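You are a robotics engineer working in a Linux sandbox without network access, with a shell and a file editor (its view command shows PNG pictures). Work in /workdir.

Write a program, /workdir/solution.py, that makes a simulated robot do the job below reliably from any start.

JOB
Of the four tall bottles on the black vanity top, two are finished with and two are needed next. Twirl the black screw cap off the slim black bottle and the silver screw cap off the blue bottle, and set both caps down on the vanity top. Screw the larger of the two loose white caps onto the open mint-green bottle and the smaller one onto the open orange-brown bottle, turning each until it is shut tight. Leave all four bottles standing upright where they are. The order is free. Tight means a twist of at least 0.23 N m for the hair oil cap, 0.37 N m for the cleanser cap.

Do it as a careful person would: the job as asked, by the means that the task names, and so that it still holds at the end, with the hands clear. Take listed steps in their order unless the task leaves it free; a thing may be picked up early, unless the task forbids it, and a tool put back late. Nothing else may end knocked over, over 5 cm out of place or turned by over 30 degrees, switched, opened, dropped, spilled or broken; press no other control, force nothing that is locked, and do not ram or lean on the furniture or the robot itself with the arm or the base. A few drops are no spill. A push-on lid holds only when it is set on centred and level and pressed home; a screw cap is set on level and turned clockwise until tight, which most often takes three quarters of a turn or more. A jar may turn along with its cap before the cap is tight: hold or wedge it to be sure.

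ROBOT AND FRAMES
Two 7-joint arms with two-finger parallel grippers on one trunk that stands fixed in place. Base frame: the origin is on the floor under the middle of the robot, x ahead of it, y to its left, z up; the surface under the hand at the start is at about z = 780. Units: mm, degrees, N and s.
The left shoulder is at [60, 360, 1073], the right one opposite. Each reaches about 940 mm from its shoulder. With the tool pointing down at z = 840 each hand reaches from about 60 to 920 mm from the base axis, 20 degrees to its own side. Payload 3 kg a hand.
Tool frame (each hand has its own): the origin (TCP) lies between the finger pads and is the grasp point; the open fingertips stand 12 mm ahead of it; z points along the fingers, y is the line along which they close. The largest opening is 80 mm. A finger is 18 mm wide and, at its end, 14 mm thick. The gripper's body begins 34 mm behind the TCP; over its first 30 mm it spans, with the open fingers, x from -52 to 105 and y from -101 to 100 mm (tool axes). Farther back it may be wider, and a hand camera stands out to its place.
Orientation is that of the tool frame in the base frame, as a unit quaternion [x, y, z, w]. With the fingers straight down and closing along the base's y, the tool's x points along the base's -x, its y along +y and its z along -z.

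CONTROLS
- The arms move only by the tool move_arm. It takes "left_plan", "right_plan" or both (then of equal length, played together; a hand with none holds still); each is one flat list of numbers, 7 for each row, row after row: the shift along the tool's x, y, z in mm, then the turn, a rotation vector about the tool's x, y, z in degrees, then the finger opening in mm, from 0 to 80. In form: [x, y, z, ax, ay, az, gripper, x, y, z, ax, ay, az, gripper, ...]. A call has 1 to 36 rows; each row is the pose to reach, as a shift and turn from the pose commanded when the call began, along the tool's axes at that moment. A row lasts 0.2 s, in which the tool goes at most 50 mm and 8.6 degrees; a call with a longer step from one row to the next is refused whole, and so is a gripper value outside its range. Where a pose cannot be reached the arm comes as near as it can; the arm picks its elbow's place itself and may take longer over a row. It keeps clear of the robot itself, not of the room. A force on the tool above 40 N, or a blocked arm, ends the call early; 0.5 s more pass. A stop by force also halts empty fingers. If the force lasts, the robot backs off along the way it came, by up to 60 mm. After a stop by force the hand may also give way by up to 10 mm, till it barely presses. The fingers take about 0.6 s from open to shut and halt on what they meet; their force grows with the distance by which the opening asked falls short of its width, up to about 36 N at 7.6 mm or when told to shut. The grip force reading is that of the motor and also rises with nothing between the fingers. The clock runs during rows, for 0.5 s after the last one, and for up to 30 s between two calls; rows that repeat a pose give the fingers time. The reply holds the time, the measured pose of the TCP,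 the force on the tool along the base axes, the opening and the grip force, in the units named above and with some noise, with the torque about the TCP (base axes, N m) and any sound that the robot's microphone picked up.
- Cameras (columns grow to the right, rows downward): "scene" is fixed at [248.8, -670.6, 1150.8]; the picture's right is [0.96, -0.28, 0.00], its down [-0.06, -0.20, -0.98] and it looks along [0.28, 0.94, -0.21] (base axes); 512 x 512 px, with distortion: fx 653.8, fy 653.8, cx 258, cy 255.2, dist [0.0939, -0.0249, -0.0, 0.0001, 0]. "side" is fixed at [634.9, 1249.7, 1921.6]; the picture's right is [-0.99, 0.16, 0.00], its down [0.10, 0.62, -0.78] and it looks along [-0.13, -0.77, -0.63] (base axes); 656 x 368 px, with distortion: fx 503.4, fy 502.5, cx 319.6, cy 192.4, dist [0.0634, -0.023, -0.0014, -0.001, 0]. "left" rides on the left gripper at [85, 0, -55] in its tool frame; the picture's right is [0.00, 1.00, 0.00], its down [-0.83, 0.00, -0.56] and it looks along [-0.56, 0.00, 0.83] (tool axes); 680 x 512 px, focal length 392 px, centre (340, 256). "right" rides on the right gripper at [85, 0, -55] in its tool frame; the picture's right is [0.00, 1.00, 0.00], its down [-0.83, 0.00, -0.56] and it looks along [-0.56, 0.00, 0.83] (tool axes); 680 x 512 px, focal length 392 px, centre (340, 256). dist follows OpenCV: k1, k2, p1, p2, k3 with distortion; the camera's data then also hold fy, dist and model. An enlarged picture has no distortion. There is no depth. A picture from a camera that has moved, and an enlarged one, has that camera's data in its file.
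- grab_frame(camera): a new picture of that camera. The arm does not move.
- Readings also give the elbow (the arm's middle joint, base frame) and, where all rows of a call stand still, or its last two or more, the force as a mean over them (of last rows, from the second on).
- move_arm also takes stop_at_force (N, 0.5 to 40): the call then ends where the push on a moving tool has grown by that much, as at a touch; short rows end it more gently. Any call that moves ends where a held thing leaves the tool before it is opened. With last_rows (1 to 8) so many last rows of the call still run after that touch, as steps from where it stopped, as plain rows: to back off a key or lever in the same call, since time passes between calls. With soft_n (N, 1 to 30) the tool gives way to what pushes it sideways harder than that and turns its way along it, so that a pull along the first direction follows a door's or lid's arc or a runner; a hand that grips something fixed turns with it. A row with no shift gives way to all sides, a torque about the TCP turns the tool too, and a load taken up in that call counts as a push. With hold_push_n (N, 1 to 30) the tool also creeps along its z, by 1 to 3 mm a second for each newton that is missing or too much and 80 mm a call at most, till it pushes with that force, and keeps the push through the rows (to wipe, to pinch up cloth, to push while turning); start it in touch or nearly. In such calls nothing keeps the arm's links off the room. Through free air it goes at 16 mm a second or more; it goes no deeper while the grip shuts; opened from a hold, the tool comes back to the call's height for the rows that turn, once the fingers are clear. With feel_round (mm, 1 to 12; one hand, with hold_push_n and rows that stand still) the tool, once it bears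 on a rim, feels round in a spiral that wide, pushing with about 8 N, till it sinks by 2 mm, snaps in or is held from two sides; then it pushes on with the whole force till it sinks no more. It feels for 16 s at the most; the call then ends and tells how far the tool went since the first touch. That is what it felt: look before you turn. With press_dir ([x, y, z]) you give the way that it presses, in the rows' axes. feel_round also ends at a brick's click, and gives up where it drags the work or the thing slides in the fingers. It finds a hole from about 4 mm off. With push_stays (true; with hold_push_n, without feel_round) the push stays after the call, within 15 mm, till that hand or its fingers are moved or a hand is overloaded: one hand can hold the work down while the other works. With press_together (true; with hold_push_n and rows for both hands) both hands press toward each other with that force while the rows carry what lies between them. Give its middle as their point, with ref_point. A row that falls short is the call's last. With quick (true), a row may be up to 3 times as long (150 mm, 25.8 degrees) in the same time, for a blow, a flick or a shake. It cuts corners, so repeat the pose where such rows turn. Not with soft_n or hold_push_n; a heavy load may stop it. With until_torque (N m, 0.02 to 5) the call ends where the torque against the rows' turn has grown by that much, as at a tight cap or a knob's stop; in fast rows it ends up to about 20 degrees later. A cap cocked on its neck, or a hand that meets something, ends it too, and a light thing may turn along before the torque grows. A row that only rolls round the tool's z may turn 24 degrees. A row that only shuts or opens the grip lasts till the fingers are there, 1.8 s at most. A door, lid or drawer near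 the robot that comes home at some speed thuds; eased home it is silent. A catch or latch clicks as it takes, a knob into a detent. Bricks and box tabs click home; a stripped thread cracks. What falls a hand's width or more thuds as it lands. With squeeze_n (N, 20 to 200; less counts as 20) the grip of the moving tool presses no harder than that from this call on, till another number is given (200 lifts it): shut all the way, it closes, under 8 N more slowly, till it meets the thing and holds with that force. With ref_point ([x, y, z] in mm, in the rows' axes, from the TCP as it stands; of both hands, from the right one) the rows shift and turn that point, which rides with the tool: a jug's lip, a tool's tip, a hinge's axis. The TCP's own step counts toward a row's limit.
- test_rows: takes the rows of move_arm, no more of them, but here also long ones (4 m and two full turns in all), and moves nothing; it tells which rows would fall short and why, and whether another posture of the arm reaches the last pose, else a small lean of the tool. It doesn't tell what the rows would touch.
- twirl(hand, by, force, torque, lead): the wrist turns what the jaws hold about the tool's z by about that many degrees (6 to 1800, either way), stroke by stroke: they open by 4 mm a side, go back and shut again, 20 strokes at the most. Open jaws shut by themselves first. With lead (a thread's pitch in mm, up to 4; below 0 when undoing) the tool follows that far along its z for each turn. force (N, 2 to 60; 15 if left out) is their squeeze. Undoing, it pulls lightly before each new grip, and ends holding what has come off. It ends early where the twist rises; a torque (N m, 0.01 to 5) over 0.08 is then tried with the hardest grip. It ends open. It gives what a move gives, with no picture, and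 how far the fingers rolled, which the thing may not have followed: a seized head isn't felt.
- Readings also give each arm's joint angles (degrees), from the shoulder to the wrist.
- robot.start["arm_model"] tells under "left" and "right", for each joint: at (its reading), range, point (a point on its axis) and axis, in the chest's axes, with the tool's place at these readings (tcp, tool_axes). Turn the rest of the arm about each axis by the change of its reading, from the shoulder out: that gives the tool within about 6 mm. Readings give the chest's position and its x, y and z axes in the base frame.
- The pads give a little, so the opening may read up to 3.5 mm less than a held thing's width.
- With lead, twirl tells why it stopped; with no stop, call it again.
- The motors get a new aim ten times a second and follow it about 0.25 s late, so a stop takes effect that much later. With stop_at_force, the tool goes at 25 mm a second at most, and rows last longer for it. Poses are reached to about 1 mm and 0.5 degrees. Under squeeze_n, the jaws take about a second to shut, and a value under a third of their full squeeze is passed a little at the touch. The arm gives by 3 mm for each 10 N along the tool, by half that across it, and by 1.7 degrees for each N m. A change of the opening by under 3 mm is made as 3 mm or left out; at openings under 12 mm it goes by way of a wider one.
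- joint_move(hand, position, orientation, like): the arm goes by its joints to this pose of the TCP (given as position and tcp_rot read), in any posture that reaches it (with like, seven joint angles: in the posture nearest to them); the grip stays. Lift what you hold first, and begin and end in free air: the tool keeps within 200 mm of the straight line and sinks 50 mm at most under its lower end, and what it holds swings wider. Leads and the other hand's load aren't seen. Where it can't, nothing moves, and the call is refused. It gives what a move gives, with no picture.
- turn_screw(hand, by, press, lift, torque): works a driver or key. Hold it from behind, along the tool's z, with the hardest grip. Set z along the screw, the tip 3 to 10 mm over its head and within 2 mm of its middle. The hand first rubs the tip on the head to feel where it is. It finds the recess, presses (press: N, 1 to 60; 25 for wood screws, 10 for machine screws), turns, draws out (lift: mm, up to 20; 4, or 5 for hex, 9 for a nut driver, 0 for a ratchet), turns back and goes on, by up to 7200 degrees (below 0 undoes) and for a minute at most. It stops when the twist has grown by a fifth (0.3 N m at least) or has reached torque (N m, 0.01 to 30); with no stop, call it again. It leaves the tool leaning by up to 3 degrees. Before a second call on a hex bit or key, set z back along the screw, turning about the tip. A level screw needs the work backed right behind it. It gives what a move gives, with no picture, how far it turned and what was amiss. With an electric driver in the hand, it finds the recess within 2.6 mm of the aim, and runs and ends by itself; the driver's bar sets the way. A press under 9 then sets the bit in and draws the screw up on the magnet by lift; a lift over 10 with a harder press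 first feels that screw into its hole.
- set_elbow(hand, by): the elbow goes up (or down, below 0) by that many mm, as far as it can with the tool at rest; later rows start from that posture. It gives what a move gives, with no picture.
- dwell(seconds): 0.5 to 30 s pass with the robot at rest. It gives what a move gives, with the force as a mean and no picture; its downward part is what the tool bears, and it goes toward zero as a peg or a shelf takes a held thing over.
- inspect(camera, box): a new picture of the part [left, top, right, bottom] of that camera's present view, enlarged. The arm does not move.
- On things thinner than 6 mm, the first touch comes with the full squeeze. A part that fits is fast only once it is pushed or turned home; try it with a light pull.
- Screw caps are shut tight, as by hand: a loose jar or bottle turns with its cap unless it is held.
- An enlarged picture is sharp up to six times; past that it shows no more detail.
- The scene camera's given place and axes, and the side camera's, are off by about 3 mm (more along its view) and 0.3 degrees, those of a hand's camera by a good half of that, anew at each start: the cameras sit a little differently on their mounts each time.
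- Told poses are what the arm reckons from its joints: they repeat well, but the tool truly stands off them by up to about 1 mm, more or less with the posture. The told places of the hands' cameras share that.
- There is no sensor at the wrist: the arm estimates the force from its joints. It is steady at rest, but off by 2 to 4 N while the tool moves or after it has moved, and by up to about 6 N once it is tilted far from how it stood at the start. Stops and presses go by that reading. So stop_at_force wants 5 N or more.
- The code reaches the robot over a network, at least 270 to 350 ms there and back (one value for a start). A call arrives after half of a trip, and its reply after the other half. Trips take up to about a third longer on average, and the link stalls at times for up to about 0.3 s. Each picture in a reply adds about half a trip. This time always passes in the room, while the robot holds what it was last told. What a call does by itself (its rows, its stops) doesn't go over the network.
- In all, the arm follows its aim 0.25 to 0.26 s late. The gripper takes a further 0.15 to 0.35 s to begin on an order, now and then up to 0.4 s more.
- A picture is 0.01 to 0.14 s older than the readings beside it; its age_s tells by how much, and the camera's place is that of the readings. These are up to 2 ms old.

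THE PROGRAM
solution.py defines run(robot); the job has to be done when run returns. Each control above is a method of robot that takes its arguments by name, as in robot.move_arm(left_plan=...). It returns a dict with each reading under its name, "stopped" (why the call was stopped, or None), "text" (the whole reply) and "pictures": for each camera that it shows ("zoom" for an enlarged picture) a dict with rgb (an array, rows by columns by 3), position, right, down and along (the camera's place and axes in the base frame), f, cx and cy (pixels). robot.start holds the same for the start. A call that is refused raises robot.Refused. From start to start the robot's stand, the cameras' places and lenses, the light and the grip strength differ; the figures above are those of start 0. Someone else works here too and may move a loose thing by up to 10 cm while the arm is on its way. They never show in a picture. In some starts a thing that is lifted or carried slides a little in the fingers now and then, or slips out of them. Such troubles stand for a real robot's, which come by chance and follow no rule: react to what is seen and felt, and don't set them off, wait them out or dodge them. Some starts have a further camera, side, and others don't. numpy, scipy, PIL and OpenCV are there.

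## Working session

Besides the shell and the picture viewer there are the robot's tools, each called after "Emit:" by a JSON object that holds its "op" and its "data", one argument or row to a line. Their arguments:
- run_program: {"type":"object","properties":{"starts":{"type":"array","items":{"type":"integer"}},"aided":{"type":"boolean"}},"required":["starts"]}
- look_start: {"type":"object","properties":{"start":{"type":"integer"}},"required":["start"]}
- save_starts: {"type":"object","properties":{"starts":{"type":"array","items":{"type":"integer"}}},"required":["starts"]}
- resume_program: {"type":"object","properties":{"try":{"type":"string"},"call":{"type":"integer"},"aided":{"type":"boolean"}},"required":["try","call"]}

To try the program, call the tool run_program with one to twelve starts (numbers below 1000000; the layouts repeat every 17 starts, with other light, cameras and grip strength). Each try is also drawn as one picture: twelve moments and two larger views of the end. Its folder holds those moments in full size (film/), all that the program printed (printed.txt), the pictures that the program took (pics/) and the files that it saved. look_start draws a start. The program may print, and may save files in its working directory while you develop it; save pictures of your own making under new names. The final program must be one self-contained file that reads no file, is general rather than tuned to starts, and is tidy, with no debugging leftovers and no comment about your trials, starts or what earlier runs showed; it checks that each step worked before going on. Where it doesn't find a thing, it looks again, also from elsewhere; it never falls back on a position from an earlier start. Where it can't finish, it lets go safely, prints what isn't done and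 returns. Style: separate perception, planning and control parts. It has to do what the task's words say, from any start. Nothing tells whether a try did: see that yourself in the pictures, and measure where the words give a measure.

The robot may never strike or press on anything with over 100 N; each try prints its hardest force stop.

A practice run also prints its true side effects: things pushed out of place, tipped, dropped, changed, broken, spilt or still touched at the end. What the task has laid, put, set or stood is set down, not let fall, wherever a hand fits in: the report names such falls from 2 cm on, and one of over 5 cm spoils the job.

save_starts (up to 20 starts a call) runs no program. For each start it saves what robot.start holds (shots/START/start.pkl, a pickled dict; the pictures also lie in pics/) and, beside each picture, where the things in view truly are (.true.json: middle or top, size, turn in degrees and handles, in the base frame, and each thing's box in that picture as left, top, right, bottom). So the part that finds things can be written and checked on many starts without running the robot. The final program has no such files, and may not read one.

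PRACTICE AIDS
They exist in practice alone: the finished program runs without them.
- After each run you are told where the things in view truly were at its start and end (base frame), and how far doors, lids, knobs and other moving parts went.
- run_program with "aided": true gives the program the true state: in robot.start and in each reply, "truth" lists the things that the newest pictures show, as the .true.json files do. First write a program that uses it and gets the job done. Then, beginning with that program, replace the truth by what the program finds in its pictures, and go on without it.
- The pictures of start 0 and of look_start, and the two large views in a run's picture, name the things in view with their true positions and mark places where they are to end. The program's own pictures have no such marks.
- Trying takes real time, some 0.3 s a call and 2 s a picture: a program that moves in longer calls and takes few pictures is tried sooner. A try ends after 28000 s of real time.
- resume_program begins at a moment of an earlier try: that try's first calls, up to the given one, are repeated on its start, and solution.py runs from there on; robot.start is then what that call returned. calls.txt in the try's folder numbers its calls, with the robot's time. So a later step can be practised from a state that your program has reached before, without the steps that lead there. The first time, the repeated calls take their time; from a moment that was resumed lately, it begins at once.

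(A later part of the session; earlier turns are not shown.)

```bash
cd /workdir/dev && cat p1b_perc.py p2_plan.py
```

```text
@dataclass(frozen=True)
class Lie:
    """A cap's middle, and the direction of its closed face from there."""
    middle: np.ndarray
    axis: np.ndarray


def locate(views, shape, expected, axis=UP):
    """Where a thing is that was last seen at this place, or None where the views don't show it."""
    for half in (4, 132):
        origin, score = search(views, shape, grid(expected, half, half, 4), axis)
        log("locate", half, origin, score)  #D
        if score > (SURE if half == 4 else SEEN):
            return origin
    return None


def is_capped(views, bottle, foot):
    capped, bare = (quality(views, head_shape(bottle, state), foot) for state in (True, False))
    log("is_capped", bottle.name, capped, bare)  #D
    return capped > bare


def fit_mount(views, shape, origin, shift_doubt, turn_doubt):
    """A standing thing's place and the camera's mount, from one hand's views of it at several yaws."""
    def pose_of(values):
        for view in views:
            view.remount(values[2:])
        return at_height(values, origin[2]), UP

    values = np.r_[origin[:2], views[0].mount]
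    doubt = [10] * 2 + [shift_doubt] * 3 + [turn_doubt] * 3
    values = fit(views, shape, pose_of, values, 2 + 2 * shift_doubt, doubt)
    origin, _ = pose_of(values)
    return origin, values[2:], min(quality([view], shape, origin) for view in views)


def lie_in_hand(view, cap, expected):
    """How a cap lies between the pads (tool axes), or None where the picture doesn't show it."""
    def in_tool(values):
        return np.array(values[:3]), np.array([np.sin(np.radians(values[3])), 0, -np.cos(np.radians(values[3]))])

    def pose_of(values):
        middle, axis = in_tool(values)
        return view.tcp + view.axes @ middle, view.axes @ axis

    shape = cap_shape(cap)
    middles = expected.middle + grid(0, 12, 12, 1.5)[:, [0, 2, 1]]
    tilts = np.degrees(np.arctan2(expected.axis[0], -expected.axis[2])) + np.arange(-48, 49, 6)
    scores = [match([view], shape, view.tcp + middles @ view.axes.T, pose_of([0, 0, 0, tilt])[1], 1.5) for tilt in tilts]
    tilt, middle = np.unravel_index(np.argmax(scores), np.shape(scores))
    values = fit([view], shape, pose_of, [*middles[middle], tilts[tilt]], 1.5)
    values = fit([view], shape, pose_of, values, 0.8)
    score = quality([view], shape, *pose_of(values))
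    log("in_hand", cap.name, values, score, truth_in_hand(view, cap))  #D
    return Lie(*in_tool(values)) if score > SEEN else None


def cap_on_neck(view, bottle, foot):
    """How far a cap stands above its shut height and how far it leans, or None where it isn't seen."""
    def pose_of(values):
        return foot + values[:3] + (bottle.cap_rim + bottle.cap.height / 2) * UP, unit(np.r_[np.radians(values[3:]), 1])

    shape = cap_shape(bottle.cap)
    rises = np.arange(-2, 16.0)
    origins = pose_of(np.zeros(5))[0] + rises[:, None] * UP
    values = [0, 0, rises[np.argmax(match([view], shape, origins, UP, 1.5))], 0, 0]
    values = fit([view], shape, pose_of, values, 2.0, [1, 1, 5, 5, 5])
    score = quality([view], shape, *pose_of(values))
    log("on_neck", bottle.name, values, score, truth_of(bottle.cap))  #D
    return (values[2], np.hypot(*values[3:])) if score > SEEN else None


class Scene:
    """What is known of the vanity top."""

    def __init__(self):
        self.feet = {}
        self.capped = {bottle: bottle in TO_OPEN for bottle in BOTTLES}
        self.lies = {}
        self.row_middle, self.facing = None, 0.0

    def loose_caps(self):
        return [bottle.cap for bottle in BOTTLES if not self.capped[bottle]]

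    def height(self, bottle):
        return bottle.cap_rim + bottle.cap.height if self.capped[bottle] else bottle.height

    def in_row_axes(self, places):
        """How far places are behind the row of bottles, and how far to the left of its middle."""
        return ((places - self.row_middle) @ heading(self.facing + turn) for turn in (0, 90))

    def read_bottles(self, views):
        """Find the bottles in views from above; returns those that were not found."""
        missing = []
        for bottle in BOTTLES:
            shape = bottle_shape(bottle, self.capped[bottle])
            foot = locate(views, shape, self.feet[bottle]) if bottle in self.feet else None
            if foot is None:
                foot, score = search(views, shape, grid(at_height(WORK_MIDDLE, TOP_Z), *WORK_HALF, 5))
                log("global", bottle.name, foot, score)  #D
                if score < SEEN:
                    missing.append(bottle)
                    continue
            self.feet[bottle] = foot
            log("bottle", bottle.name, error_of(bottle, foot))  #D
            if self.row_middle is not None:
                self.capped[bottle] = is_capped(views, bottle, foot)
        if self.row_middle is None and not missing:
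            feet = np.array(list(self.feet.values()))
            self.row_middle = feet.mean(0)
            along = np.linalg.svd(feet - self.row_middle)[2][0]
            self.facing = float(np.degrees(np.arctan(-along[0] / along[1])))
        return missing

    def hide_bottles(self, views):
        for view in views:
            for bottle, foot in self.feet.items():
                view.hide_upright(foot, bottle.radius + 2, self.height(bottle) + 2)

    def read_cap(self, views, cap):
        """Find a loose cap in views whose bottles are hidden; tells whether it was found."""
        shape = cap_shape(cap)
        known = self.lies.get(cap)
        middle = locate(views, shape, known.middle) if known else None
        if middle is None:
            origins = grid(at_height(WORK_MIDDLE, TOP_Z + cap.height / 2), *WORK_HALF, 4)
            behind, _ = self.in_row_axes(origins)
            middle, score = search(views, shape, origins[behind < ROOM_BEHIND])
            log("global", cap.name, middle, score)  #D
            if score < SEEN:
                return False
        self.lies[cap] = Lie(middle, UP)
        log("cap", cap.name, error_of(cap, middle))  #D
        return True


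# ---------------------------------------------------------------- planning

FINGER_REACH = 12.0  # the fingertips stand this far ahead of the TCP
BODY_BEHIND = 34.0
CAMERA_OUT = 105.0
FLANGE_OUT = 52.0
LEANS = (0, -20, 30, 45)  # below 0 the camera's side goes down


def from_above(yaw, lean=0.0):
    """Tool axes with the fingers down and, at yaw 0, the camera toward the robot."""
    return Rotation.from_euler("ZY", [yaw, 180 + lean], degrees=True).as_matrix()


def from_front(yaw):
    """Tool axes with the fingers level along this yaw and the camera on top."""
    return from_above(yaw + 180, 90)


def hand_boxes(opening):
    """The hand as boxes in the tool's axes: (lowest corner, highest corner) for each."""
    half = opening / 2
    return np.array([[(-9, -half - 15, -10), (9, half + 15, FINGER_REACH)],
                     [(-11, -half - 30, -BODY_BEHIND), (11, half + 30, -10)],
                     [(-FLANGE_OUT, -101, -130), (FLANGE_OUT, 101, -BODY_BEHIND)],
                     [(0, -30, -110), (CAMERA_OUT, 30, -BODY_BEHIND)],
                     [(-FLANGE_OUT, -70, -260), (70, 70, -130)]], float)


def lowest_point(axes, opening):
    """How far the hand reaches below its TCP."""
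    return float(-(hand_boxes(opening) * axes[2]).min(1).sum(1).min())


def column(foot, radius, height):
    """Points on the wall of an upright cylinder."""
    ring = at_height(foot, TOP_Z) + radius * heading(np.arange(0, 360, 22.5))
    return np.vstack([ring + rise * UP for rise in np.linspace(0, height, int(height / 10) + 2)])


def cap_column(cap, lie):
    if abs(lie.axis[2]) > 0.9:
        return column(lie.middle, cap.radius, cap.height)
    return column(lie.middle, np.hypot(cap.radius, cap.height / 2), 2 * cap.radius)


def obstacles(scene, but):
    """Points on all the known things but one, and on the bound of the room behind the bottles."""
    points = [column(foot, bottle.radius, scene.height(bottle)) for bottle, foot in scene.feet.items() if bottle != but]
    points += [cap_column(cap, lie) for cap, lie in scene.lies.items() if cap != but]
    wall = scene.row_middle + ROOM_BEHIND * heading(scene.facing)
    points += [wall + aside * heading(scene.facing + 90) + np.arange(0, 400, 25)[:, None] * UP
               for aside in np.arange(-500, 501, 25)]
    return np.vstack(points)


def clearance(place, axes, opening, points):
    local = ((points - place) @ axes)[:, None]
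    boxes = hand_boxes(opening)
    return float(np.linalg.norm(np.maximum(np.maximum(boxes[:, 0] - local, local - boxes[:, 1]), 0), axis=2).min())


def grip_depth(cap):
    """How far below a standing cap's top the TCP takes it, with the fingertips short of its rim."""
    return min(8.0, cap.height - FINGER_REACH - 2)


def pick_opening(cap):
    return 2 * cap.radius + 24


def turning_height(bottle):
    """The height of the TCP that grips the shut cap."""
    return TOP_Z + bottle.cap_rim + bottle.cap.height - grip_depth(bottle.cap)


def holding_height(bottle):
    """The height of the holding hand: its flange over the top, its camera under the turning hand."""
    under_hand = turning_height(bottle) + BODY_BEHIND - CAMERA_OUT - 10
    return float(np.clip(under_hand, TOP_Z + FLANGE_OUT + 8, TOP_Z + 75))


def lane_clearance(scene, bottle, yaw, points):
    """The room left to a hand that comes up to a bottle along this yaw."""
    place = at_height(scene.feet[bottle], holding_height(bottle))
    return min(clearance(place - back * heading(yaw), from_front(yaw), 80, points) for back in (0, 50, 100))


def plan_hold(scene, bottle):
    """The yaw along which a hand comes up to a bottle."""
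    points = obstacles(scene, bottle)
    for turn in sorted(range(-45, 46, 5), key=abs):
        if lane_clearance(scene, bottle, scene.facing + turn, points) > 4:
            return scene.facing + turn
    raise Setback(f"there is no room to hold the {bottle.name}")


def free_yaws(scene, outward):
    """The yaws that a hand's wrist allows, those facing the row first."""
    return [scene.facing - outward * turn for turn in sorted(range(-60, 211, 15), key=abs)]


def plan_pick(scene, cap, outward):
    """The TCP's place, the yaw and the lean for taking a loose cap; upright wherever there is room."""
    lie = scene.lies[cap]
    points = obstacles(scene, cap)
    opening = pick_opening(cap)
    for lean in LEANS:
        height = TOP_Z + max(cap.height - grip_depth(cap), lowest_point(from_above(0, lean), opening) + 2)
        place = at_height(lie.middle, height)
        for margin in (12, 5):
            for yaw in free_yaws(scene, outward):
                if clearance(place, from_above(yaw, lean), opening, points) > margin:
                    return place, yaw, lean
    raise Setback(f"there is no room to take the {cap.name}")


def plan_set_down(scene, bottle, held, outward, to_hold):
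    """The TCP's place and axes that stand a held cap in front of its bottle, out of the way to those still to hold."""
    cap = bottle.cap
    lean = float(np.clip(np.degrees(np.arctan2(held.axis[0], -held.axis[2])), min(LEANS), max(LEANS)))
    points = obstacles(scene, cap)
    _, own = scene.in_row_axes(scene.feet[bottle])
    for shift in sorted(range(-200, 201, 10), key=abs):
        spot = scene.row_middle - 88 * heading(scene.facing) + (own + shift) * heading(scene.facing + 90)
        taken = column(spot, cap.radius, cap.height)
        if abs(own + shift) > 260 or any(lane_clearance(scene, other, scene.facing, taken) < 6 for other in to_hold):
            continue
        if clearance(at_height(spot, TOP_Z + 14), from_above(scene.facing), 70, points) < 8:
            continue
        for yaw in free_yaws(scene, outward):
            axes = from_above(yaw, lean)
            upness = abs((axes @ held.axis)[2])
            rise = upness * cap.height / 2 + np.sqrt(max(1 - upness ** 2, 0)) * cap.radius
            place = at_height(spot, TOP_Z + rise) - axes @ held.middle
            if clearance(place, axes, pick_opening(cap), points) > 8:
                return place, axes
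    raise Setback(f"there is no room to set down the {cap.name}")
```

```bash
cd /workdir/dev && cat p3_ctrl.py p4_job.py
```

```text
# ----------------------------------------------------------------- control

WRIST_MIDDLE = -45.0  # the middle of the last joint's range
TRAVEL_Z = 1005.0  # a hand pointing down, and a cap in it, pass over the bottles at this height
STAND_BY = (520.0, 320.0, 1130.0)  # the left hand's; the right one's is its mirror image


def turn_matrix(rotation_vector):
    return Rotation.from_rotvec(rotation_vector, degrees=True).as_matrix()


def turn_vector(matrix):
    return Rotation.from_matrix(matrix).as_rotvec(degrees=True)


class Arm:
    """One arm, with its gripper and its camera."""

    def __init__(self, robot, side, readings):
        self.robot, self.side, self.readings = robot, side, readings
        self.outward = 1 if side == "left" else -1
        self.mount = np.zeros(6)
        self.width = 80.0
        self.level = False

    def reading(self, name):
        return np.array(self.readings[f"{self.side}_{name}"], float)

    @property
    def place(self):
        return self.reading("position")

    @property
    def axes(self):
        return Rotation.from_quat(self.reading("tcp_rot")).as_matrix()

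    @property
    def opening(self):
        return float(self.reading("opening"))

    def grips(self, radius):
        """Whether the shut jaws rest on a thing of this radius."""
        return self.width == 0 and -4.5 < self.opening - 2 * radius < 2

    def call(self, control, **arguments):
        reply = getattr(self.robot, control)(**arguments)
        self.readings.update({name: value for name, value in reply.items() if name.startswith(HANDS)})
        log_call(self, control, arguments, reply)  #D
        return reply

    def look(self):
        picture = self.call("grab_frame", camera=self.side)["pictures"][self.side]
        return View(picture, self.place, self.axes, self.opening, self.mount)

    def play(self, rows, **options):
        """Run rows of shift and turn at the present opening; returns why they were stopped, or None."""
        plan = [float(value) for row in rows for value in (*row, self.width)]
        return self.call("move_arm", **{f"{self.side}_plan": plan}, **options)["stopped"]

    def path(self, place, axes, step):
        """Poses on the straight way to this one; the wrist rolls the way round that its range allows."""
        start, start_axes = self.place, self.axes
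        turn = start_axes.T @ axes
        _, _, sine, cosine = Rotation.from_matrix(turn).as_quat()
        roll = np.degrees(2 * np.arctan2(sine, cosine))
        roll += 360 * np.round((self.outward * (self.reading("joint angles")[6] - WRIST_MIDDLE) - roll) / 360)
        swing = turn_vector(turn @ turn_matrix(-roll * UP))
        count = int(max(np.linalg.norm(place - start) / step, np.hypot(np.linalg.norm(swing), roll) / 7.5)) + 1
        return [(start + share * (place - start), start_axes @ turn_matrix(share * swing) @ turn_matrix(share * roll * UP))
                for share in np.arange(1, count + 1) / count]

    def move(self, place, axes=None, step=35.0, **options):
        """Go straight toward a pose; returns why the arm was stopped, or None."""
        poses = self.path(np.array(place, float), self.axes if axes is None else axes, step)
        for leg in np.array_split(np.arange(len(poses)), (len(poses) + 21) // 22):
            start, start_axes = self.place, self.axes
            rows = [(*((poses[i][0] - start) @ start_axes), *turn_vector(start_axes.T @ poses[i][1])) for i in leg]
            stopped = self.play(rows, **options)
            if stopped:
                return stopped
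        return None

    def go(self, place, axes=None, step=35.0):
        """Go straight to a pose, which has to be reached."""
        axes = self.axes if axes is None else axes
        stopped = self.move(place, axes, step)
        if stopped:
            raise Setback(f"the {self.side} arm was stopped: {stopped}")
        if np.linalg.norm(self.place - place) > 4 or np.linalg.norm(turn_vector(self.axes.T @ axes)) > 3:
            raise Setback(f"the {self.side} arm did not reach its pose")

    def lower(self, height, force=6.0):
        """Go down slowly to this height, or until something is touched; tells whether something was."""
        return self.move(at_height(self.place, height), step=3.0, stop_at_force=force) is not None

    def rise(self):
        """Go straight up to the travel height, gently at first."""
        height = TRAVEL_Z + lowest_point(self.axes, 80) - FINGER_REACH
        if self.place[2] < height - 45:
            self.go(self.place + 30 * UP, step=10.0)
        if self.place[2] < height - 5:
            self.go(at_height(self.place, height), step=25.0)

    def open(self, width):
        self.width = float(width)
        self.play([np.zeros(6)])

    def shut(self):
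        self.width = 0.0
        self.play([np.zeros(6)] * 4, squeeze_n=200)

    def twirl(self, by, **options):
        reply = self.call("twirl", hand=self.side, by=by, **options)
        self.width = 0.0 if self.reading("grasp_force") > 5 else self.opening
        return reply

    def twist(self):
        """The torque on the tool about the upright, at rest."""
        self.call("dwell", seconds=0.5)
        return float(self.reading("wrist_torque")[2])

    def stand_by(self, level):
        """Wait high on the arm's own side, with the fingers level or pointing down."""
        place = np.array(STAND_BY) * (1, self.outward, 1)
        postures = {False: from_above(0), True: from_front(45 * self.outward)}
        if np.linalg.norm(self.place - place) > 5:
            self.go(place, postures[self.level])
        if level != self.level:
            swung = turn_matrix(self.outward * 90 * unit(np.array([1.0, 0, -1]))) @ from_above(0)
            self.go(place, turn_matrix(self.outward * 22 * UP) @ swung)
            self.level = level
            self.go(place, postures[level])


# --------------------------------------------------------------------- job

TRIES = 5
LOOKOUTS = ((470, 150, 0), (380, 220, 0), (560, 130, -50), (520, 300, 35))  # the left hand's x, y and yaw
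APPROACH = ((150, 130), (100, 0), (45, 0), (0, 0))  # the holding hand's stops: short of the bottle, and above
SIGHT_GAP = 45.0  # a bottle's top shows past the fingers and a held cap from this far over it
PITCH = 3.0


class Job:
    """The steps of the job. The right hand caps while the left one holds; to uncap they change roles."""

    def __init__(self, robot):
        readings = dict(robot.start)
        self.left, self.right = (Arm(robot, side, readings) for side in HANDS)
        self.top, self.holder = self.right, self.left
        self.scene = Scene()
        self.done = set()
        self.calibrated = set()
        self.carried = None  # the bottle whose cap the top hand carries
        self.held = None  # how that cap lies in the hand
        self.lane = None  # the holder's yaw while it is near a bottle

    # looking

    def survey(self):
        """Find all things with both hands' cameras, from further places as long as one is missing."""
        arms, views = (self.left, self.right), []
        for arm in arms:
            if arm.level:
                arm.stand_by(level=False)
        for x, y, yaw in LOOKOUTS:
            for arm in sorted(arms, key=lambda a: abs(a.place[1])):
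                arm.go((x, arm.outward * y, STAND_BY[2]), from_above(arm.outward * yaw))
            views = [arm.look() for arm in arms]
            missing = self.scene.read_bottles(views)
            if self.scene.row_middle is not None:
                self.scene.hide_bottles(views)
                missing += [cap for cap in self.scene.loose_caps() if not self.scene.read_cap(views, cap)]
            if not missing:
                break
        for thing in missing:
            self.scene.feet.pop(thing, None)
            self.scene.lies.pop(thing, None)
        for bottle in BOTTLES:
            if self.scene.capped[bottle]:
                self.scene.lies.pop(bottle.cap, None)
        return missing

    def foot(self, bottle):
        if bottle not in self.scene.feet or self.scene.row_middle is None:
            raise Setback(f"the {bottle.name} is not seen standing in its row")
        return self.scene.feet[bottle]

    def calibrate(self, arm, other):
        """Measure how the arm's camera sits on its mount, by circling the green bottle."""
        other.stand_by(level=False)
        foot, views = self.foot(GREEN), []
        for rise, turn in ((150, 0), (50, -30), (50, 80), (50, 180)):
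            arm.go(foot + (self.scene.height(GREEN) + rise) * UP, from_above(self.scene.facing - arm.outward * turn))
            views.append(arm.look())
        arm.go(at_height(foot, STAND_BY[2]) - 60 * heading(self.scene.facing), from_above(0))
        shape = body_shape(GREEN) + head_shape(GREEN, self.scene.capped[GREEN])
        foot, mount, score = fit_mount(views, shape, foot, 1.5, 0.06)
        log("calibrate", arm.side, mount, score, error_of(GREEN, foot))  #D
        if score < SEEN:
            raise Setback(f"the {arm.side} camera could not be calibrated")
        arm.mount, self.scene.feet[GREEN] = mount, foot
        self.calibrated.add(arm)

    def sight(self, bottle):
        """The held bottle's foot as the top hand reckons it, and that hand's last view."""
        top, scene = self.top, self.scene
        cap, foot = bottle.cap, self.foot(bottle)
        hang = cap.height - grip_depth(cap) if self.carried else 0
        views = []
        for turn in (30, 150):
            top.go(foot + (scene.height(bottle) + SIGHT_GAP + hang) * UP, from_above(scene.facing - top.outward * turn))
            views.append(top.look())
        if self.carried:
            self.check_carried(views[-1])
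            for view in views:
                view.hide_upright(view.tcp + view.axes @ self.held.middle - cap.height / 2 * UP, cap.radius + 1, cap.height)
        shape = head_shape(bottle, scene.capped[bottle])
        near, _ = search(views, shape, grid(foot, 4, 4, 2))
        foot, mount, score = fit_mount(views, shape, near, 0.4, 0.02)
        log("sight", bottle.name, near, foot, self.holder.place, mount - top.mount, score, error_of(bottle, foot))  #D
        if score < SEEN or gap(foot, self.holder.place) > 6:
            raise Setback(f"the top of the {bottle.name} is not seen over the holding hand")
        return foot

    # holding a bottle

    def hold(self, bottle):
        """Come up to a bottle from the front, looking at every stop, and grip it."""
        holder, scene = self.holder, self.scene
        holder.width = 80.0
        shape = bottle_shape(bottle, scene.capped[bottle])
        yaw = plan_hold(scene, bottle)
        for stop, (back, rise) in enumerate(APPROACH):
            foot = self.foot(bottle)
            place = at_height(foot, holding_height(bottle) + rise) - back * heading(yaw)
            if stop == 0:
                holder.move(self.round_the_front(place), from_front(yaw / 2 + 22 * holder.outward))
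            holder.go(place, from_front(yaw), step=35.0 if stop == 0 else 18.0)
            self.lane = yaw
            seen = locate([holder.look()], shape, foot)
            log("hold", bottle.name, stop, error_of(bottle, seen))  #D
            if seen is None or gap(seen, foot) > 8:
                raise Setback(f"the {bottle.name} is no longer where it was")
            scene.feet[bottle] = seen
        holder.go(at_height(scene.feet[bottle], holding_height(bottle)))
        holder.shut()
        if not holder.grips(bottle.radius):
            raise Setback(f"the {bottle.name} is not in the grip")
        scene.feet[bottle] = at_height(holder.place, TOP_Z)

    def round_the_front(self, place):
        """A place halfway between this one and the holder's stand-by, short of the top hand."""
        halfway = (place + np.array(STAND_BY) * (1, self.holder.outward, 1)) / 2
        return np.array([max(place[0] + 25, 440), halfway[1], halfway[2]])

    def let_go(self):
        """Open the holding hand and take it away."""
        holder = self.holder
        if self.lane is not None:
            holder.open(80)
            back, rise = APPROACH[0]
            if holder.place[2] < TOP_Z + rise:
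                holder.go(holder.place - APPROACH[1][0] * heading(self.lane), step=18.0)
                holder.go(holder.place - (back - APPROACH[1][0]) * heading(self.lane) + rise * UP)
            holder.move(self.round_the_front(holder.place), from_front(self.lane / 2 + 22 * holder.outward))
            self.lane = None
        holder.stand_by(holder.level)

    # carrying a cap

    def check_carried(self, view):
        """Make sure that the cap is still in the hand, and note how it lies there now."""
        cap = self.carried.cap
        if not self.top.grips(cap.radius):
            raise Setback(f"the {cap.name} is no longer in the grip")
        self.held = lie_in_hand(view, cap, self.held) or self.held

    def pick(self, bottle):
        """Take a loose cap and lift it; tells whether it is held upright."""
        top, scene, cap = self.top, self.scene, bottle.cap
        if cap not in scene.lies:
            raise Setback(f"the {cap.name} is not seen")
        top.width = pick_opening(cap)
        for _ in range(3):
            place, yaw, lean = plan_pick(scene, cap, top.outward)
            top.rise()
            top.go(at_height(place, TRAVEL_Z + 15), from_above(yaw, lean))
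            for height in (TRAVEL_Z + 15, TOP_Z + 140, place[2] + 45, place[2]):
                before = scene.lies[cap].middle
                place = at_height(before, place[2])
                if height > place[2]:
                    top.go(at_height(place, height))
                elif top.move(place, step=5.0, stop_at_force=8):
                    raise Setback(f"the fingers met something on the way to the {cap.name}")
                view = top.look()
                scene.hide_bottles([view])
                if not scene.read_cap([view], cap):
                    raise Setback(f"the {cap.name} is no longer where it was")
                if gap(before, scene.lies[cap].middle) > 6:
                    break
            else:
                break
        else:
            raise Setback(f"the {cap.name} does not stay in one place")
        top.shut()
        if not top.grips(cap.radius):
            top.open(pick_opening(cap))
            raise Setback(f"the {cap.name} is not in the grip")
        lie = scene.lies.pop(cap)
        self.carried = bottle
        self.held = Lie((at_height(top.place, lie.middle[2]) - top.place) @ top.axes, lie.axis @ top.axes)
        self.check_carried(top.look())
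        top.rise()
        return lean == 0

    def set_down(self):
        """Stand the carried cap on the vanity top, and see that it stands there."""
        top, scene, bottle = self.top, self.scene, self.carried
        cap = bottle.cap
        to_hold = [other for other in scene.feet if other not in self.done and other != bottle]
        top.rise()
        place, axes = plan_set_down(scene, bottle, self.held, top.outward, to_hold)
        top.go(at_height(place, top.place[2]), axes, step=25.0)
        top.go(place + 25 * UP, step=25.0)
        self.check_carried(top.look())
        touched = top.lower(TOP_Z + lowest_point(axes, 80) - 2)
        if not top.grips(cap.radius):
            raise Setback(f"the {cap.name} is no longer in the grip")
        middle = top.place + top.axes @ self.held.middle
        log("set_down", cap.name, touched, top.place, place, truth_of(cap))  #D
        if not touched or top.place[2] > place[2] + 12:
            raise Setback(f"the {cap.name} did not meet the vanity top")
        top.open(pick_opening(cap))
        self.carried = None
        scene.lies[cap] = Lie(at_height(middle, TOP_Z + cap.height / 2), UP)
        top.rise()
        view = top.look()
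        scene.hide_bottles([view])
        if not scene.read_cap([view], cap):
            raise Setback(f"the {cap.name} is not seen where it was set down")

    # turning a cap

    def straddle(self, bottle, foot):
        """Bring the open fingers round the cap on a bottle."""
        top = self.top
        top.width = pick_opening(bottle.cap)
        axes = from_above(self.scene.facing - top.outward * 150)
        top.go(at_height(foot, turning_height(bottle) + 26), axes)
        if top.move(at_height(foot, turning_height(bottle)), step=5.0, stop_at_force=8):
            raise Setback(f"the fingers met something on the way to the {bottle.cap.name}")

    def seat(self, bottle, foot):
        """Lower the carried cap, level, onto the neck until it rests on the thread."""
        top, cap, held = self.top, bottle.cap, self.held
        lean = np.degrees(np.arctan2(held.axis[0], -held.axis[2]))
        rim = held.middle - cap.height / 2 * held.axis
        slid = abs(lean) > 2 or abs(rim[0]) > 1
        if abs(lean) > 12 or abs(rim[0]) > 6:
            raise Setback(f"the {cap.name} has slid in the fingers")
        axes = from_above(self.scene.facing - top.outward * 150, lean if slid else 0)
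        hang = axes @ (rim * (slid, 0, 1))
        mouth = foot + bottle.height * UP
        travel = bottle.height - bottle.cap_rim

        def depth():
            return mouth[2] - (top.place + hang)[2]

        top.go(mouth + 5 * UP - hang, axes, step=15.0)
        top.lower(mouth[2] - travel - hang[2])
        log("seat", cap.name, slid, lean, rim, depth(), top.reading("ft_force"))  #D
        if depth() < travel / 2 and top.grips(cap.radius):
            top.play([np.zeros(6)] * 5, hold_push_n=8, feel_round=4)
            log("felt", depth(), top.place - (mouth - hang))  #D
        if depth() < travel / 2 or not top.grips(cap.radius):
            raise Setback(f"the {cap.name} did not go onto the neck")
        self.carried = None
        self.scene.capped[bottle] = True
        if slid:
            top.open(pick_opening(cap))
            top.go(at_height(top.place + hang, turning_height(bottle) + travel - depth()),
                   from_above(self.scene.facing - top.outward * 150), step=5.0)

    def tighten(self, bottle):
        """Turn the cap home, then measure the twist that it bears."""
        top, holder = self.top, self.holder
        aim = bottle.twist + 0.12
        reply = top.twirl(720, force=20, lead=PITCH, torque=aim)
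        if "twist" not in (reply["stopped"] or ""):
            raise Setback(f"the {bottle.cap.name} did not come tight")
        for _ in range(4):
            top.shut()
            if not top.grips(bottle.cap.radius):
                raise Setback(f"the {bottle.cap.name} is not in the grip")
            top.play([(0, 0, 0, 0, 0, 0.75 * row) for row in range(1, 21)], until_torque=aim)
            loaded = np.array([top.twist(), holder.reading("wrist_torque")[2]])
            top.open(2 * bottle.cap.radius + 10)
            borne = np.abs(loaded - [top.twist(), holder.reading("wrist_torque")[2]])
            log("proof", bottle.name, borne)  #D
            if borne.mean() > bottle.twist + 0.06:
                return
        raise Setback(f"the {bottle.cap.name} does not bear the twist asked for")

    def unscrew(self, bottle):
        """Twirl the straddled cap off and lift it."""
        top, cap = self.top, bottle.cap
        top.twirl(-1080, force=40, lead=-PITCH, torque=1.0)
        if not top.grips(cap.radius):
            raise Setback(f"the {cap.name} did not come off")
        if top.move(top.place + 25 * UP, step=5.0, stop_at_force=10) and top.grips(cap.radius):
            raise Setback(f"the {cap.name} still holds on its thread")
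        self.carried = bottle
        self.held = Lie(np.array([0, 0, cap.height / 2 - grip_depth(cap)]), -UP)
        self.scene.capped[bottle] = False
        top.rise()
        self.check_carried(top.look())

    # the four parts of the job

    def take_roles(self, top, holder):
        for arm, other in ((holder, top), (top, holder)):
            if arm not in self.calibrated:
                self.calibrate(arm, other)
        if top.level:
            top.stand_by(level=False)
        elif abs(top.place[1] - holder.outward * STAND_BY[1]) < 330:
            top.stand_by(level=False)
        self.top, self.holder = top, holder
        holder.stand_by(level=True)

    def close_bottle(self, bottle):
        self.take_roles(self.right, self.left)
        top, scene = self.top, self.scene
        foot = self.foot(bottle)
        if not scene.capped[bottle] and not self.pick(bottle):
            self.set_down()
            if not self.pick(bottle):
                raise Setback(f"the {bottle.cap.name} cannot be taken upright")
        top.go(at_height(foot, TRAVEL_Z), from_above(scene.facing), step=25.0)
        self.hold(bottle)
        foot = self.sight(bottle)
        if self.carried:
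            self.seat(bottle, foot)
        else:
            self.straddle(bottle, foot)
        self.tighten(bottle)
        top.open(pick_opening(bottle.cap))
        top.rise()
        stands = cap_on_neck(self.holder.look(), bottle, self.foot(bottle))
        if stands is None or stands[0] > 3 or stands[1] > 5:
            self.straddle(bottle, foot)
            self.unscrew(bottle)
            raise Setback(f"the {bottle.cap.name} did not sit level and home")
        top.go(top.place, from_above(scene.facing))
        self.let_go()

    def open_bottle(self, bottle):
        self.take_roles(self.left, self.right)
        top, scene = self.top, self.scene
        if scene.capped[bottle]:
            top.width = pick_opening(bottle.cap)
            top.go(at_height(self.foot(bottle), TRAVEL_Z + 40), from_above(scene.facing))
            self.hold(bottle)
            self.straddle(bottle, self.sight(bottle))
            self.unscrew(bottle)
            top.go(top.place, from_above(scene.facing))
            self.let_go()
        else:
            self.pick(bottle)
        self.set_down()

    def clear_hands(self):
        """Leave whatever the hands are at, setting a carried cap down."""
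        top = self.top
        if self.carried and not top.grips(self.carried.cap.radius):
            self.carried = None
        if not self.carried and top.opening < 45:
            top.open(56)
        if not top.level:
            top.rise()
        if self.lane is not None:
            top.go(top.place, from_above(self.scene.facing))
        if self.holder.level:
            self.let_go()
        if self.carried:
            self.set_down()

    def recover(self):
        """Clear the hands and find all things anew."""
        for _ in range(3):
            try:
                self.clear_hands()
                return self.survey()
            except (Setback, self.top.robot.Refused) as setback:
                print(f"While clearing the hands: {setback}.")
        return []

    def do(self):
        """Do the four parts, each with a few tries; returns what is left undone."""
        self.recover()
        for bottle in TO_CLOSE + TO_OPEN:
            for _ in range(TRIES):
                try:
                    (self.close_bottle if bottle in TO_CLOSE else self.open_bottle)(bottle)
                    self.done.add(bottle)
                    break
                except (Setback, self.top.robot.Refused) as setback:
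                    print(f"Looking again: {setback}.")
                    self.recover()
        missing = self.recover()
        for arm in (self.left, self.right):
            arm.stand_by(level=False)
        undone = [f"the {thing.name} is not seen standing on the vanity top" for thing in missing]
        for bottle in BOTTLES:
            if bottle not in self.done or self.scene.capped[bottle] != (bottle in TO_CLOSE):
                undone.append(f"the {bottle.name} is not {'shut tight' if bottle in TO_CLOSE else 'uncapped'}")
        return undone


def run(robot):
    undone = Job(robot).do()
    print(f"Not done: {'; '.join(undone)}." if undone else "Done: two bottles uncapped, two shut tight.")
```

```bash
cd /workdir/dev && cat pD.py tl.py data.py t1.py t2.py t6.py
```

```text
# practice-only logging
import json, time
np.set_printoptions(precision=2, suppress=True, linewidth=250)
_NM = {BLACK: 'styling gel', BLUE: 'toner', GREEN: 'cleanser', ORANGE: 'hair oil'}
_NAME = {**{b: n + ' bottle' for b, n in _NM.items()}, **{b.cap: n + ' cap' for b, n in _NM.items()}}
_W = {}; _F = {'log': open('log.txt', 'w'), 'lab': open('labels.jsonl', 'w'), 'n': 0, 'carry': set()}
def log(*a):
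    print('  ', *[round(float(x), 2) if isinstance(x, (float, np.floating)) else x for x in a], file=_F['log'], flush=True)
def truth_of(t):
    w = _W.get(_NAME[t]); return w and (w['centre'], w['tilt'])
def error_of(t, p):
    w = _W.get(_NAME[t]); return None if w is None or p is None else (p - w['centre'])[:2]
def truth_in_hand(view, cap):
    w = _W.get(_NAME[cap]); return w and ((np.array(w['centre']) - view.tcp) @ view.axes, w['tilt'])
def log_call(arm, control, arguments, reply):
    import sys
    _F['n'] += 1
    names = []; f = sys._getframe(1)
    while f and len(names) < 8: names.append(f.f_code.co_name); f = f.f_back
    where = [n for n in names if n not in ('call', 'play', 'move', 'go', 'look', '<listcomp>')][:2]
    truth = [t for t in reply.get('truth', []) if t['name'] in _NAME.values()]
    if control == 'grab_frame':
        for t in truth:
            o = _W.get(t['name'])
            if o and np.linalg.norm(np.subtract(o['centre'], t['centre'])) > 3 and ('bottle' in t['name'] or max(o['centre'][2], t['centre'][2]) < 805):
                print('MOVED', _F['n'], t['name'], o['centre'], t['centre'], t['tilt']); log('MOVED', t['name'], o['centre'], t['centre'], t['tilt'])
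            _W[t['name']] = t
        _F['lab'].write(json.dumps({'cam': arm.side, 'tag': where[0], 'n': _F['n'], 'truth': list(_W.values()), 'mount': arm.mount.tolist(),
            'pose': {h: [arm.readings[h + '_position'], arm.readings[h + '_tcp_rot'], arm.readings[h + '_opening']] for h in HANDS}}) + '\n'); _F['lab'].flush()
        print('#', _F['n'], where, 'look', arm.side, file=_F['log']); return
    print('#', _F['n'], where, control, arm.side, {k: v for k, v in arguments.items() if 'plan' not in k and k != 'hand'}, reply.get('stopped') or '', arm.place.round(1), 'o', arm.opening, arm.reading('grasp_force'),
          'F', arm.reading('ft_force').round(0), 'Tz', arm.reading('wrist_torque')[2], 'q', arm.reading('joint angles')[3:].round(), 't', reply.get('clock'), file=_F['log'], flush=True)
    if control == 'twirl' or 'feel_round' in arguments:
        log(' | '.join(l for l in reply['text'].split('\n') if not l.startswith(('left_', 'right_', 'chest', 'clock', 'left j', 'right j'))))
import sys,time,os
_src=''.join(open('/workdir/dev/'+f).read() for f in ['p0_head.py','p1_perc.py','p1b_perc.py','p2_plan.py'])
exec(''.join(l for l in _src.splitlines(True) if not l.rstrip().endswith('#D')))
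from data import *
np.set_printoptions(precision=2,suppress=True,linewidth=200)
NM={BLACK:'styling gel',BLUE:'toner',GREEN:'cleanser',ORANGE:'hair oil'}
BY={v:k for k,v in NM.items()}
def view(l,mount=None):
    p,q,o=l['pose'][l['cam']]; return View(loadpic(l['file']),np.array(p),Rotation.from_quat(q).as_matrix(),o,l.get('mount',np.zeros(6)) if mount is None else mount)
def draw(v,items,at=None,r=50,size=400):
    im=np.ascontiguousarray((255*(v.rgb/255)**.7).astype('u1')[:,:,::-1]); im[v.open==0]=im[v.open==0]*[1,.6,.6]
    c=np.array([340,256.]); k=1
    if at is not None:
        c=v.project(at); k=size/2/(r*v.scale(at))
        im=cv2.warpAffine(im,np.array([[k,0,size/2-k*c[0]],[0,k,size/2-k*c[1]]]),(size,size),flags=cv2.INTER_CUBIC)
    for j,(shape,o,a) in enumerate(items):
        for part in shape:
            for px in outline(v,part,o,a,2)[0][0]:
                if at is not None: px=(px-c)*k+size/2
                cv2.circle(im,tuple(np.round(px*16).astype(int)),16,[(0,0,255),(0,255,255),(255,0,255)][j%3],-1,cv2.LINE_AA,4)
    return im
def sheet(ims,cols,out='/workdir/v/a.png'):
    ims=list(ims)
    while len(ims)%cols: ims.append(np.zeros_like(ims[0]))
    cv2.imwrite(out,np.vstack([np.hstack(ims[i:i+cols]) for i in range(0,len(ims),cols)]))
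def T(l,nm): return np.array(l['T'][nm]['centre'])
import json,glob,os,cv2,pickle,numpy as np
def loadpic(f):
    p=json.load(open(f[:-4]+'.json')); p['rgb']=cv2.imread(f)[:,:,::-1].copy(); p['file']=f
    for k in('position','right','down','along','dist'):
        if k in p: p[k]=np.array(p[k],float)
    return p
def index(run):
    fs=[f for f in sorted(glob.glob(f'/workdir/runs/{run}/pics/*.png')) if not os.path.basename(f).startswith('000')]
    L=[json.loads(l) for l in open(f'/workdir/runs/{run}/labels.jsonl')]
    assert len(fs)==len(L),(len(fs),len(L))
    for f,l in zip(fs,L):
        assert l['cam'] in f; l['file']=f; l['T']={t['name']:t for t in l['truth']}
    return L
import sys,time
exec(open('p0_head.py').read()+open('p1_perc.py').read())
from data import *
np.set_printoptions(precision=1,suppress=True,linewidth=200)
NM={BLACK:'styling gel',BLUE:'toner',GREEN:'cleanser',ORANGE:'hair oil'}
def view(l):
    p,q,o=l['pose'][l['cam']]; return View(loadpic(l['file']),np.array(p),Rotation.from_quat(q).as_matrix(),o,np.zeros(6))
def draw(v,items):
    im=np.ascontiguousarray((255*(v.rgb/255)**.7).astype('u1')[:,:,::-1]); im[v.open==0]//=2
    for shape,o,a in items:
        for part in shape:
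            for px in outline(v,part,o,a,2)[0][0]: cv2.circle(im,tuple(np.round(px*16).astype(int)),12,(0,0,255),-1,cv2.LINE_AA,4)
    return im
if __name__=='__main__':
  for run in ['006_start1','006_start2','006_start3','006_start4']:
    L=index(run); vs=[view(l) for l in L[:2]]; T={**L[0]['T'],**L[1]['T']}; t=time.time(); items=[]
    for b in BOTTLES:
        sh=bottle_shape(b,b in TO_OPEN); o,q=search(vs,sh,grid([600,0,TOP_Z],220,440,4)); items.append((sh,o,UP))
        print(run,b.name,(o-T[NM[b]+' bottle']['centre'])[:2],round(q,2))
    for b in TO_CLOSE:
        sh=cap_shape(b.cap); o,q=search(vs,sh,grid([600,0,TOP_Z+b.cap.height/2],220,440,4)); items.append((sh,o,UP))
        print(run,b.cap.name,(o-T[NM[b]+' cap']['centre'])[:2],round(q,2))
    print(time.time()-t)
  cv2.imwrite('../v/a.png',np.hstack([draw(v,items) for v in vs]))
from t1 import *
BY={v:k for k,v in NM.items()}
rs=np.random.RandomState(0)
for run in ['006_start1','006_start2','006_start3','006_start4']:
    L=index(run); W={}
    for l in L:
        W.update(l['T'])
        if ':' not in l['tag']: continue
        tag,nm=l['tag'].split(':'); b=BY[nm.rsplit(' ',1)[0]]; t=time.time()
        c=np.array(W[nm]['centre'])
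        if tag in('far','mid','near','at') and 'bottle' in nm:
            v=view(l); sh=bottle_shape(b,b in TO_OPEN)
            o,q=search([v],sh,grid(at_height(c+rs.uniform(-5,5,3),TOP_Z),120,120,4))
            print(run,l['tag'],(o-c)[:2],round(q,2),round(time.time()-t,2))
        if tag in('high','low','put','lost') and 'cap' in nm and c[2]<803:
            v=view(l); sh=cap_shape(b.cap)
            o,q=search([v],sh,grid(at_height(c+rs.uniform(-5,5,3),TOP_Z+b.cap.height/2),120,120,3))
            print(run,l['tag'],(o-c)[:2],round(q,2),round(time.time()-t,2))
from tl import *
def inhand(view,cap,x0,tilts):
    def pose_of(values):
        return view.tcp + view.axes @ np.array(values[:3]), view.axes @ np.array([np.sin(np.radians(values[3])), 0, -np.cos(np.radians(values[3]))])
    shape = [replace(p,cue='plain') for p in cap_shape(cap)]
    middles = x0 + np.vstack([grid(0, 10, 10, 1.25)[:, [0, 2, 1]]+[0,y,0] for y in(-1.5,0,1.5)])
    scores = np.array([match([view], shape, view.tcp + middles @ view.axes.T, pose_of([0, 0, 0, tilt])[1], 1.0) for tilt in tilts])
    tilt, middle = np.unravel_index(np.argmax(scores), np.shape(scores))
    values = fit([view], shape, pose_of, [*middles[middle], tilts[tilt]], 1.5, 5, 0.01)
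    values = fit([view], shape, pose_of, values, 0.8, 5, 0.01)
    o,a=pose_of(values)
    return values, match([view],shape,o[None],a,1.0)[0], scores[np.abs(tilts)>15].max(), scores[tilts==0].max(), (shape,o,a)
from dataclasses import replace
ims=[]
for run in ['006_start1','006_start2','006_start3','006_start4','007_start5']:
  for l in index(run):
    p,q,o=l['pose'][l['cam']]; R=Rotation.from_quat(q).as_matrix()
    if o>40 or R[2,2]>-.5: continue
    for b in BOTTLES:
        nm=NM[b]+' cap'
        if nm in l['T'] and np.linalg.norm(T(l,nm)-p)<15 and abs(o-2*b.cap.radius)<3 and not(l.get('n',0)>225 and l['tag']=='set_down' and l['n']<520):
            v=view(l); x0=np.array([0,0,b.cap.height/2-grip_depth(b.cap)])
            x,q,far,zero,item=inhand(v,b.cap,x0,np.arange(-48,49,6))
            print(run[9:],b.cap.name[:3],(x[:3]-(T(l,nm)-p)@R).round(1),round(x[3],1),'%.2f %.2f %.2f'%(q,far,zero))
            ims.append(draw(v,[item],v.tcp+v.axes@x0,30,200))
sheet(ims,9)
```

```bash
cd /workdir/dev && python3 t1.py && python3 t2.py | awk '{print}' | tail -70; cat x1.py
```

```text
006_start1 black bottle [2.8 0.5] 0.77
006_start1 blue bottle [-0.  -0.4] 0.8
006_start1 green bottle [-1.  -0.1] 0.95
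006_start1 orange bottle [-0.9  1.3] 0.67
006_start1 large white cap [-1.4  0. ] 0.97
006_start1 small white cap [0.3 1.9] 0.97
7.583666801452637
006_start2 black bottle [-0.6 -1.5] 0.76
006_start2 blue bottle [-0.9 -1.5] 0.87
006_start2 green bottle [-1.2  0.2] 0.98
006_start2 orange bottle [-0.4  0. ] 0.82
006_start2 large white cap [-0. -1.] 0.98
006_start2 small white cap [-0.  -0.1] 0.98
7.204380750656128
006_start3 black bottle [ 2.7 -1. ] 0.76
006_start3 blue bottle [ 2.2 -1.6] 0.85
006_start3 green bottle [ 3.5 -1.2] 0.88
006_start3 orange bottle [ 2.1 -2.5] 0.74
006_start3 large white cap [ 2.1 -1.5] 0.97
006_start3 small white cap [ 2.  -2.2] 0.99
7.175175666809082
006_start4 black bottle [-1.4 -2.8] 0.79
006_start4 blue bottle [-2.3 -0.2] 0.82
006_start4 green bottle [-2.3  0.9] 0.92
006_start4 orange bottle [-2.   2.5] 0.67
006_start4 large white cap [-0.1 -0.1] 0.94
006_start4 small white cap [-0.2  0.3] 0.9
7.425860643386841
006_start1 mid:toner bottle [ 1.7 -0.6] 0.87 0.32
006_start1 near:toner bottle [ 2.7 -0.5] 0.9 0.29
006_start1 at:toner bottle [ 2.4 -0.4] 0.86 0.29
006_start1 put:toner cap [-1.7  2.3] 0.83 0.3
006_start2 high:cleanser cap [ 0.6 -0.3] 0.98 0.38
006_start2 low:cleanser cap [ 1.  -0.5] 0.87 0.38
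006_start2 far:cleanser bottle [-0.8  2.9] 0.97 0.27
006_start2 mid:cleanser bottle [-0.5  2.8] 0.95 0.33
006_start2 near:cleanser bottle [0.1 2.7] 0.91 0.28
006_start2 at:cleanser bottle [-2.2  2.6] 0.76 0.23
006_start2 high:hair oil cap [ 0.3 -0.5] 0.97 0.3
006_start2 low:hair oil cap [ 1.  -0.7] 0.83 0.42
006_start2 far:hair oil bottle [-0.2  2.4] 0.95 0.26
006_start2 mid:hair oil bottle [-0.   2.3] 0.89 0.32
006_start2 near:hair oil bottle [0.4 2. ] 0.86 0.26
006_start2 at:hair oil bottle [-3.   2.3] 0.66 0.22
006_start2 far:styling gel bottle [0.7 0.6] 0.74 0.37
006_start2 mid:styling gel bottle [-0.   0.2] 0.78 0.36
006_start2 near:styling gel bottle [0.4 0.1] 0.84 0.33
006_start2 at:styling gel bottle [-1.3  0.3] 0.74 0.32
006_start2 put:styling gel cap [-2.1 -1.1] 0.89 0.28
006_start2 far:toner bottle [-1.   0.9] 0.85 0.28
006_start2 mid:toner bottle [0.1 0.1] 0.9 0.33
006_start2 near:toner bottle [0.9 0.2] 0.92 0.29
006_start2 at:toner bottle [0.1 0.2] 0.86 0.24
006_start2 put:toner cap [-1.9 -0.9] 0.8 0.3
006_start3 high:cleanser cap [ 1.3 -2.2] 0.99 0.35
006_start3 low:cleanser cap [ 0.9 -1.7] 0.92 0.38
006_start3 far:cleanser bottle [-0.1  0.9] 0.97 0.28
006_start3 mid:cleanser bottle [0.4 0.9] 0.9 0.34
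006_start3 near:cleanser bottle [1.3 0.9] 0.87 0.28
006_start3 at:cleanser bottle [1.8 1. ] 0.78 0.24
006_start3 high:hair oil cap [ 1.4 -1.6] 0.99 0.36
006_start3 low:hair oil cap [ 1.1 -1.2] 0.94 0.36
006_start3 far:hair oil bottle [0.1 0.3] 0.91 0.25
006_start3 mid:hair oil bottle [-0.4  0.8] 0.85 0.31
006_start3 near:hair oil bottle [1.1 0.9] 0.81 0.27
006_start3 at:hair oil bottle [1.4 0.7] 0.73 0.22
006_start3 far:styling gel bottle [1.3 0.6] 0.79 0.32
006_start3 mid:styling gel bottle [ 7.5 -0.3] 0.74 0.37
006_start3 near:styling gel bottle [1.8 0.1] 0.87 0.33
006_start3 at:styling gel bottle [0.1 0. ] 0.55 0.35
006_start3 put:styling gel cap [ 1.4 -1.8] 0.9 0.3
006_start3 far:toner bottle [0.1 0.3] 0.85 0.28
006_start3 mid:toner bottle [ 0.6 -0.3] 0.88 0.33
006_start3 near:toner bottle [ 1.5 -0.5] 0.93 0.34
006_start3 at:toner bottle [ 1.3 -0.7] 0.86 0.24
006_start3 put:toner cap [ 0.2 -1.3] 0.78 0.29
006_start4 high:cleanser cap [-0.4  0.9] 0.97 0.37
006_start4 low:cleanser cap [-1.8  0.7] 0.87 0.36
006_start4 far:cleanser bottle [-0.1  0.7] 0.96 0.28
006_start4 mid:cleanser bottle [0.5 0.3] 0.88 0.32
006_start4 near:cleanser bottle [1.3 0.2] 0.85 0.28
006_start4 at:cleanser bottle [1.5 0.1] 0.75 0.16
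006_start4 high:hair oil cap [-0.8  0.5] 0.98 0.2
006_start4 low:hair oil cap [-2.   0.1] 0.8 0.4
006_start4 far:hair oil bottle [0.7 1.2] 0.88 0.26
006_start4 mid:hair oil bottle [0.2 0.7] 0.82 0.31
006_start4 near:hair oil bottle [2.  0.8] 0.71 0.27
006_start4 at:hair oil bottle [1.7 0.5] 0.76 0.27
006_start4 far:styling gel bottle [ 3.8 -2. ] 0.78 0.31
006_start4 mid:styling gel bottle [16.6 -0.1] 0.73 0.37
006_start4 near:styling gel bottle [ 4.  -1.1] 0.84 0.33
006_start4 at:styling gel bottle [ 0.5 -1.3] 0.63 0.34
006_start4 put:styling gel cap [ 1.6 -1.6] 0.94 0.3
006_start4 far:toner bottle [ 2.3 -1.4] 0.85 0.33
006_start4 mid:toner bottle [ 2.7 -0.7] 0.85 0.33
006_start4 near:toner bottle [ 3.3 -0.7] 0.9 0.34
006_start4 at:toner bottle [ 2.4 -0.7] 0.77 0.24
006_start4 put:toner cap [ 0.4 -2. ] 0.77 0.28
def run(robot):
    job = Job(robot); job.survey(); job.calibrate(job.right, job.left)
    arm = job.right; out = []
    def zoom(at, r, tag):
        v = arm.look(); c = v.project(at); h = r * v.scale(at)
        z = robot.inspect(camera=arm.side, box=[int(c[0]-h), int(c[1]-h), int(c[0]+h), int(c[1]+h)])['pictures']['zoom']
        out.append((tag, z, arm.place, arm.axes, arm.mount))
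    job.left.stand_by(False); arm.stand_by(True)
    for b in BOTTLES[::-1]:
        f = job.scene.feet[b]; top = job.scene.height(b)
        p = at_height(f, TOP_Z + top - 60) - 150 * heading(0); p[1] = max(p[1], -120)
        arm.go(at_height(p, 1060), from_above(180, 90)); arm.go(p, from_above(180, 100))
        zoom(f + (top - 18) * UP, 32, b.name)
        if b in TO_CLOSE:
            m = job.scene.lies[b.cap].middle; p = at_height(m, 850) - 90 * heading(0); p[1] = max(p[1], -120)
            arm.go(p, from_above(180, 90)); zoom(m, 25, b.cap.name)
        arm.go(at_height(p, 1060))
    import pickle; pickle.dump((out, job.scene.feet[GREEN], {b.name: f for b, f in job.scene.feet.items()}, {c.name: l.middle for c, l in job.scene.lies.items()}), open('zooms.pkl', 'wb'))
```

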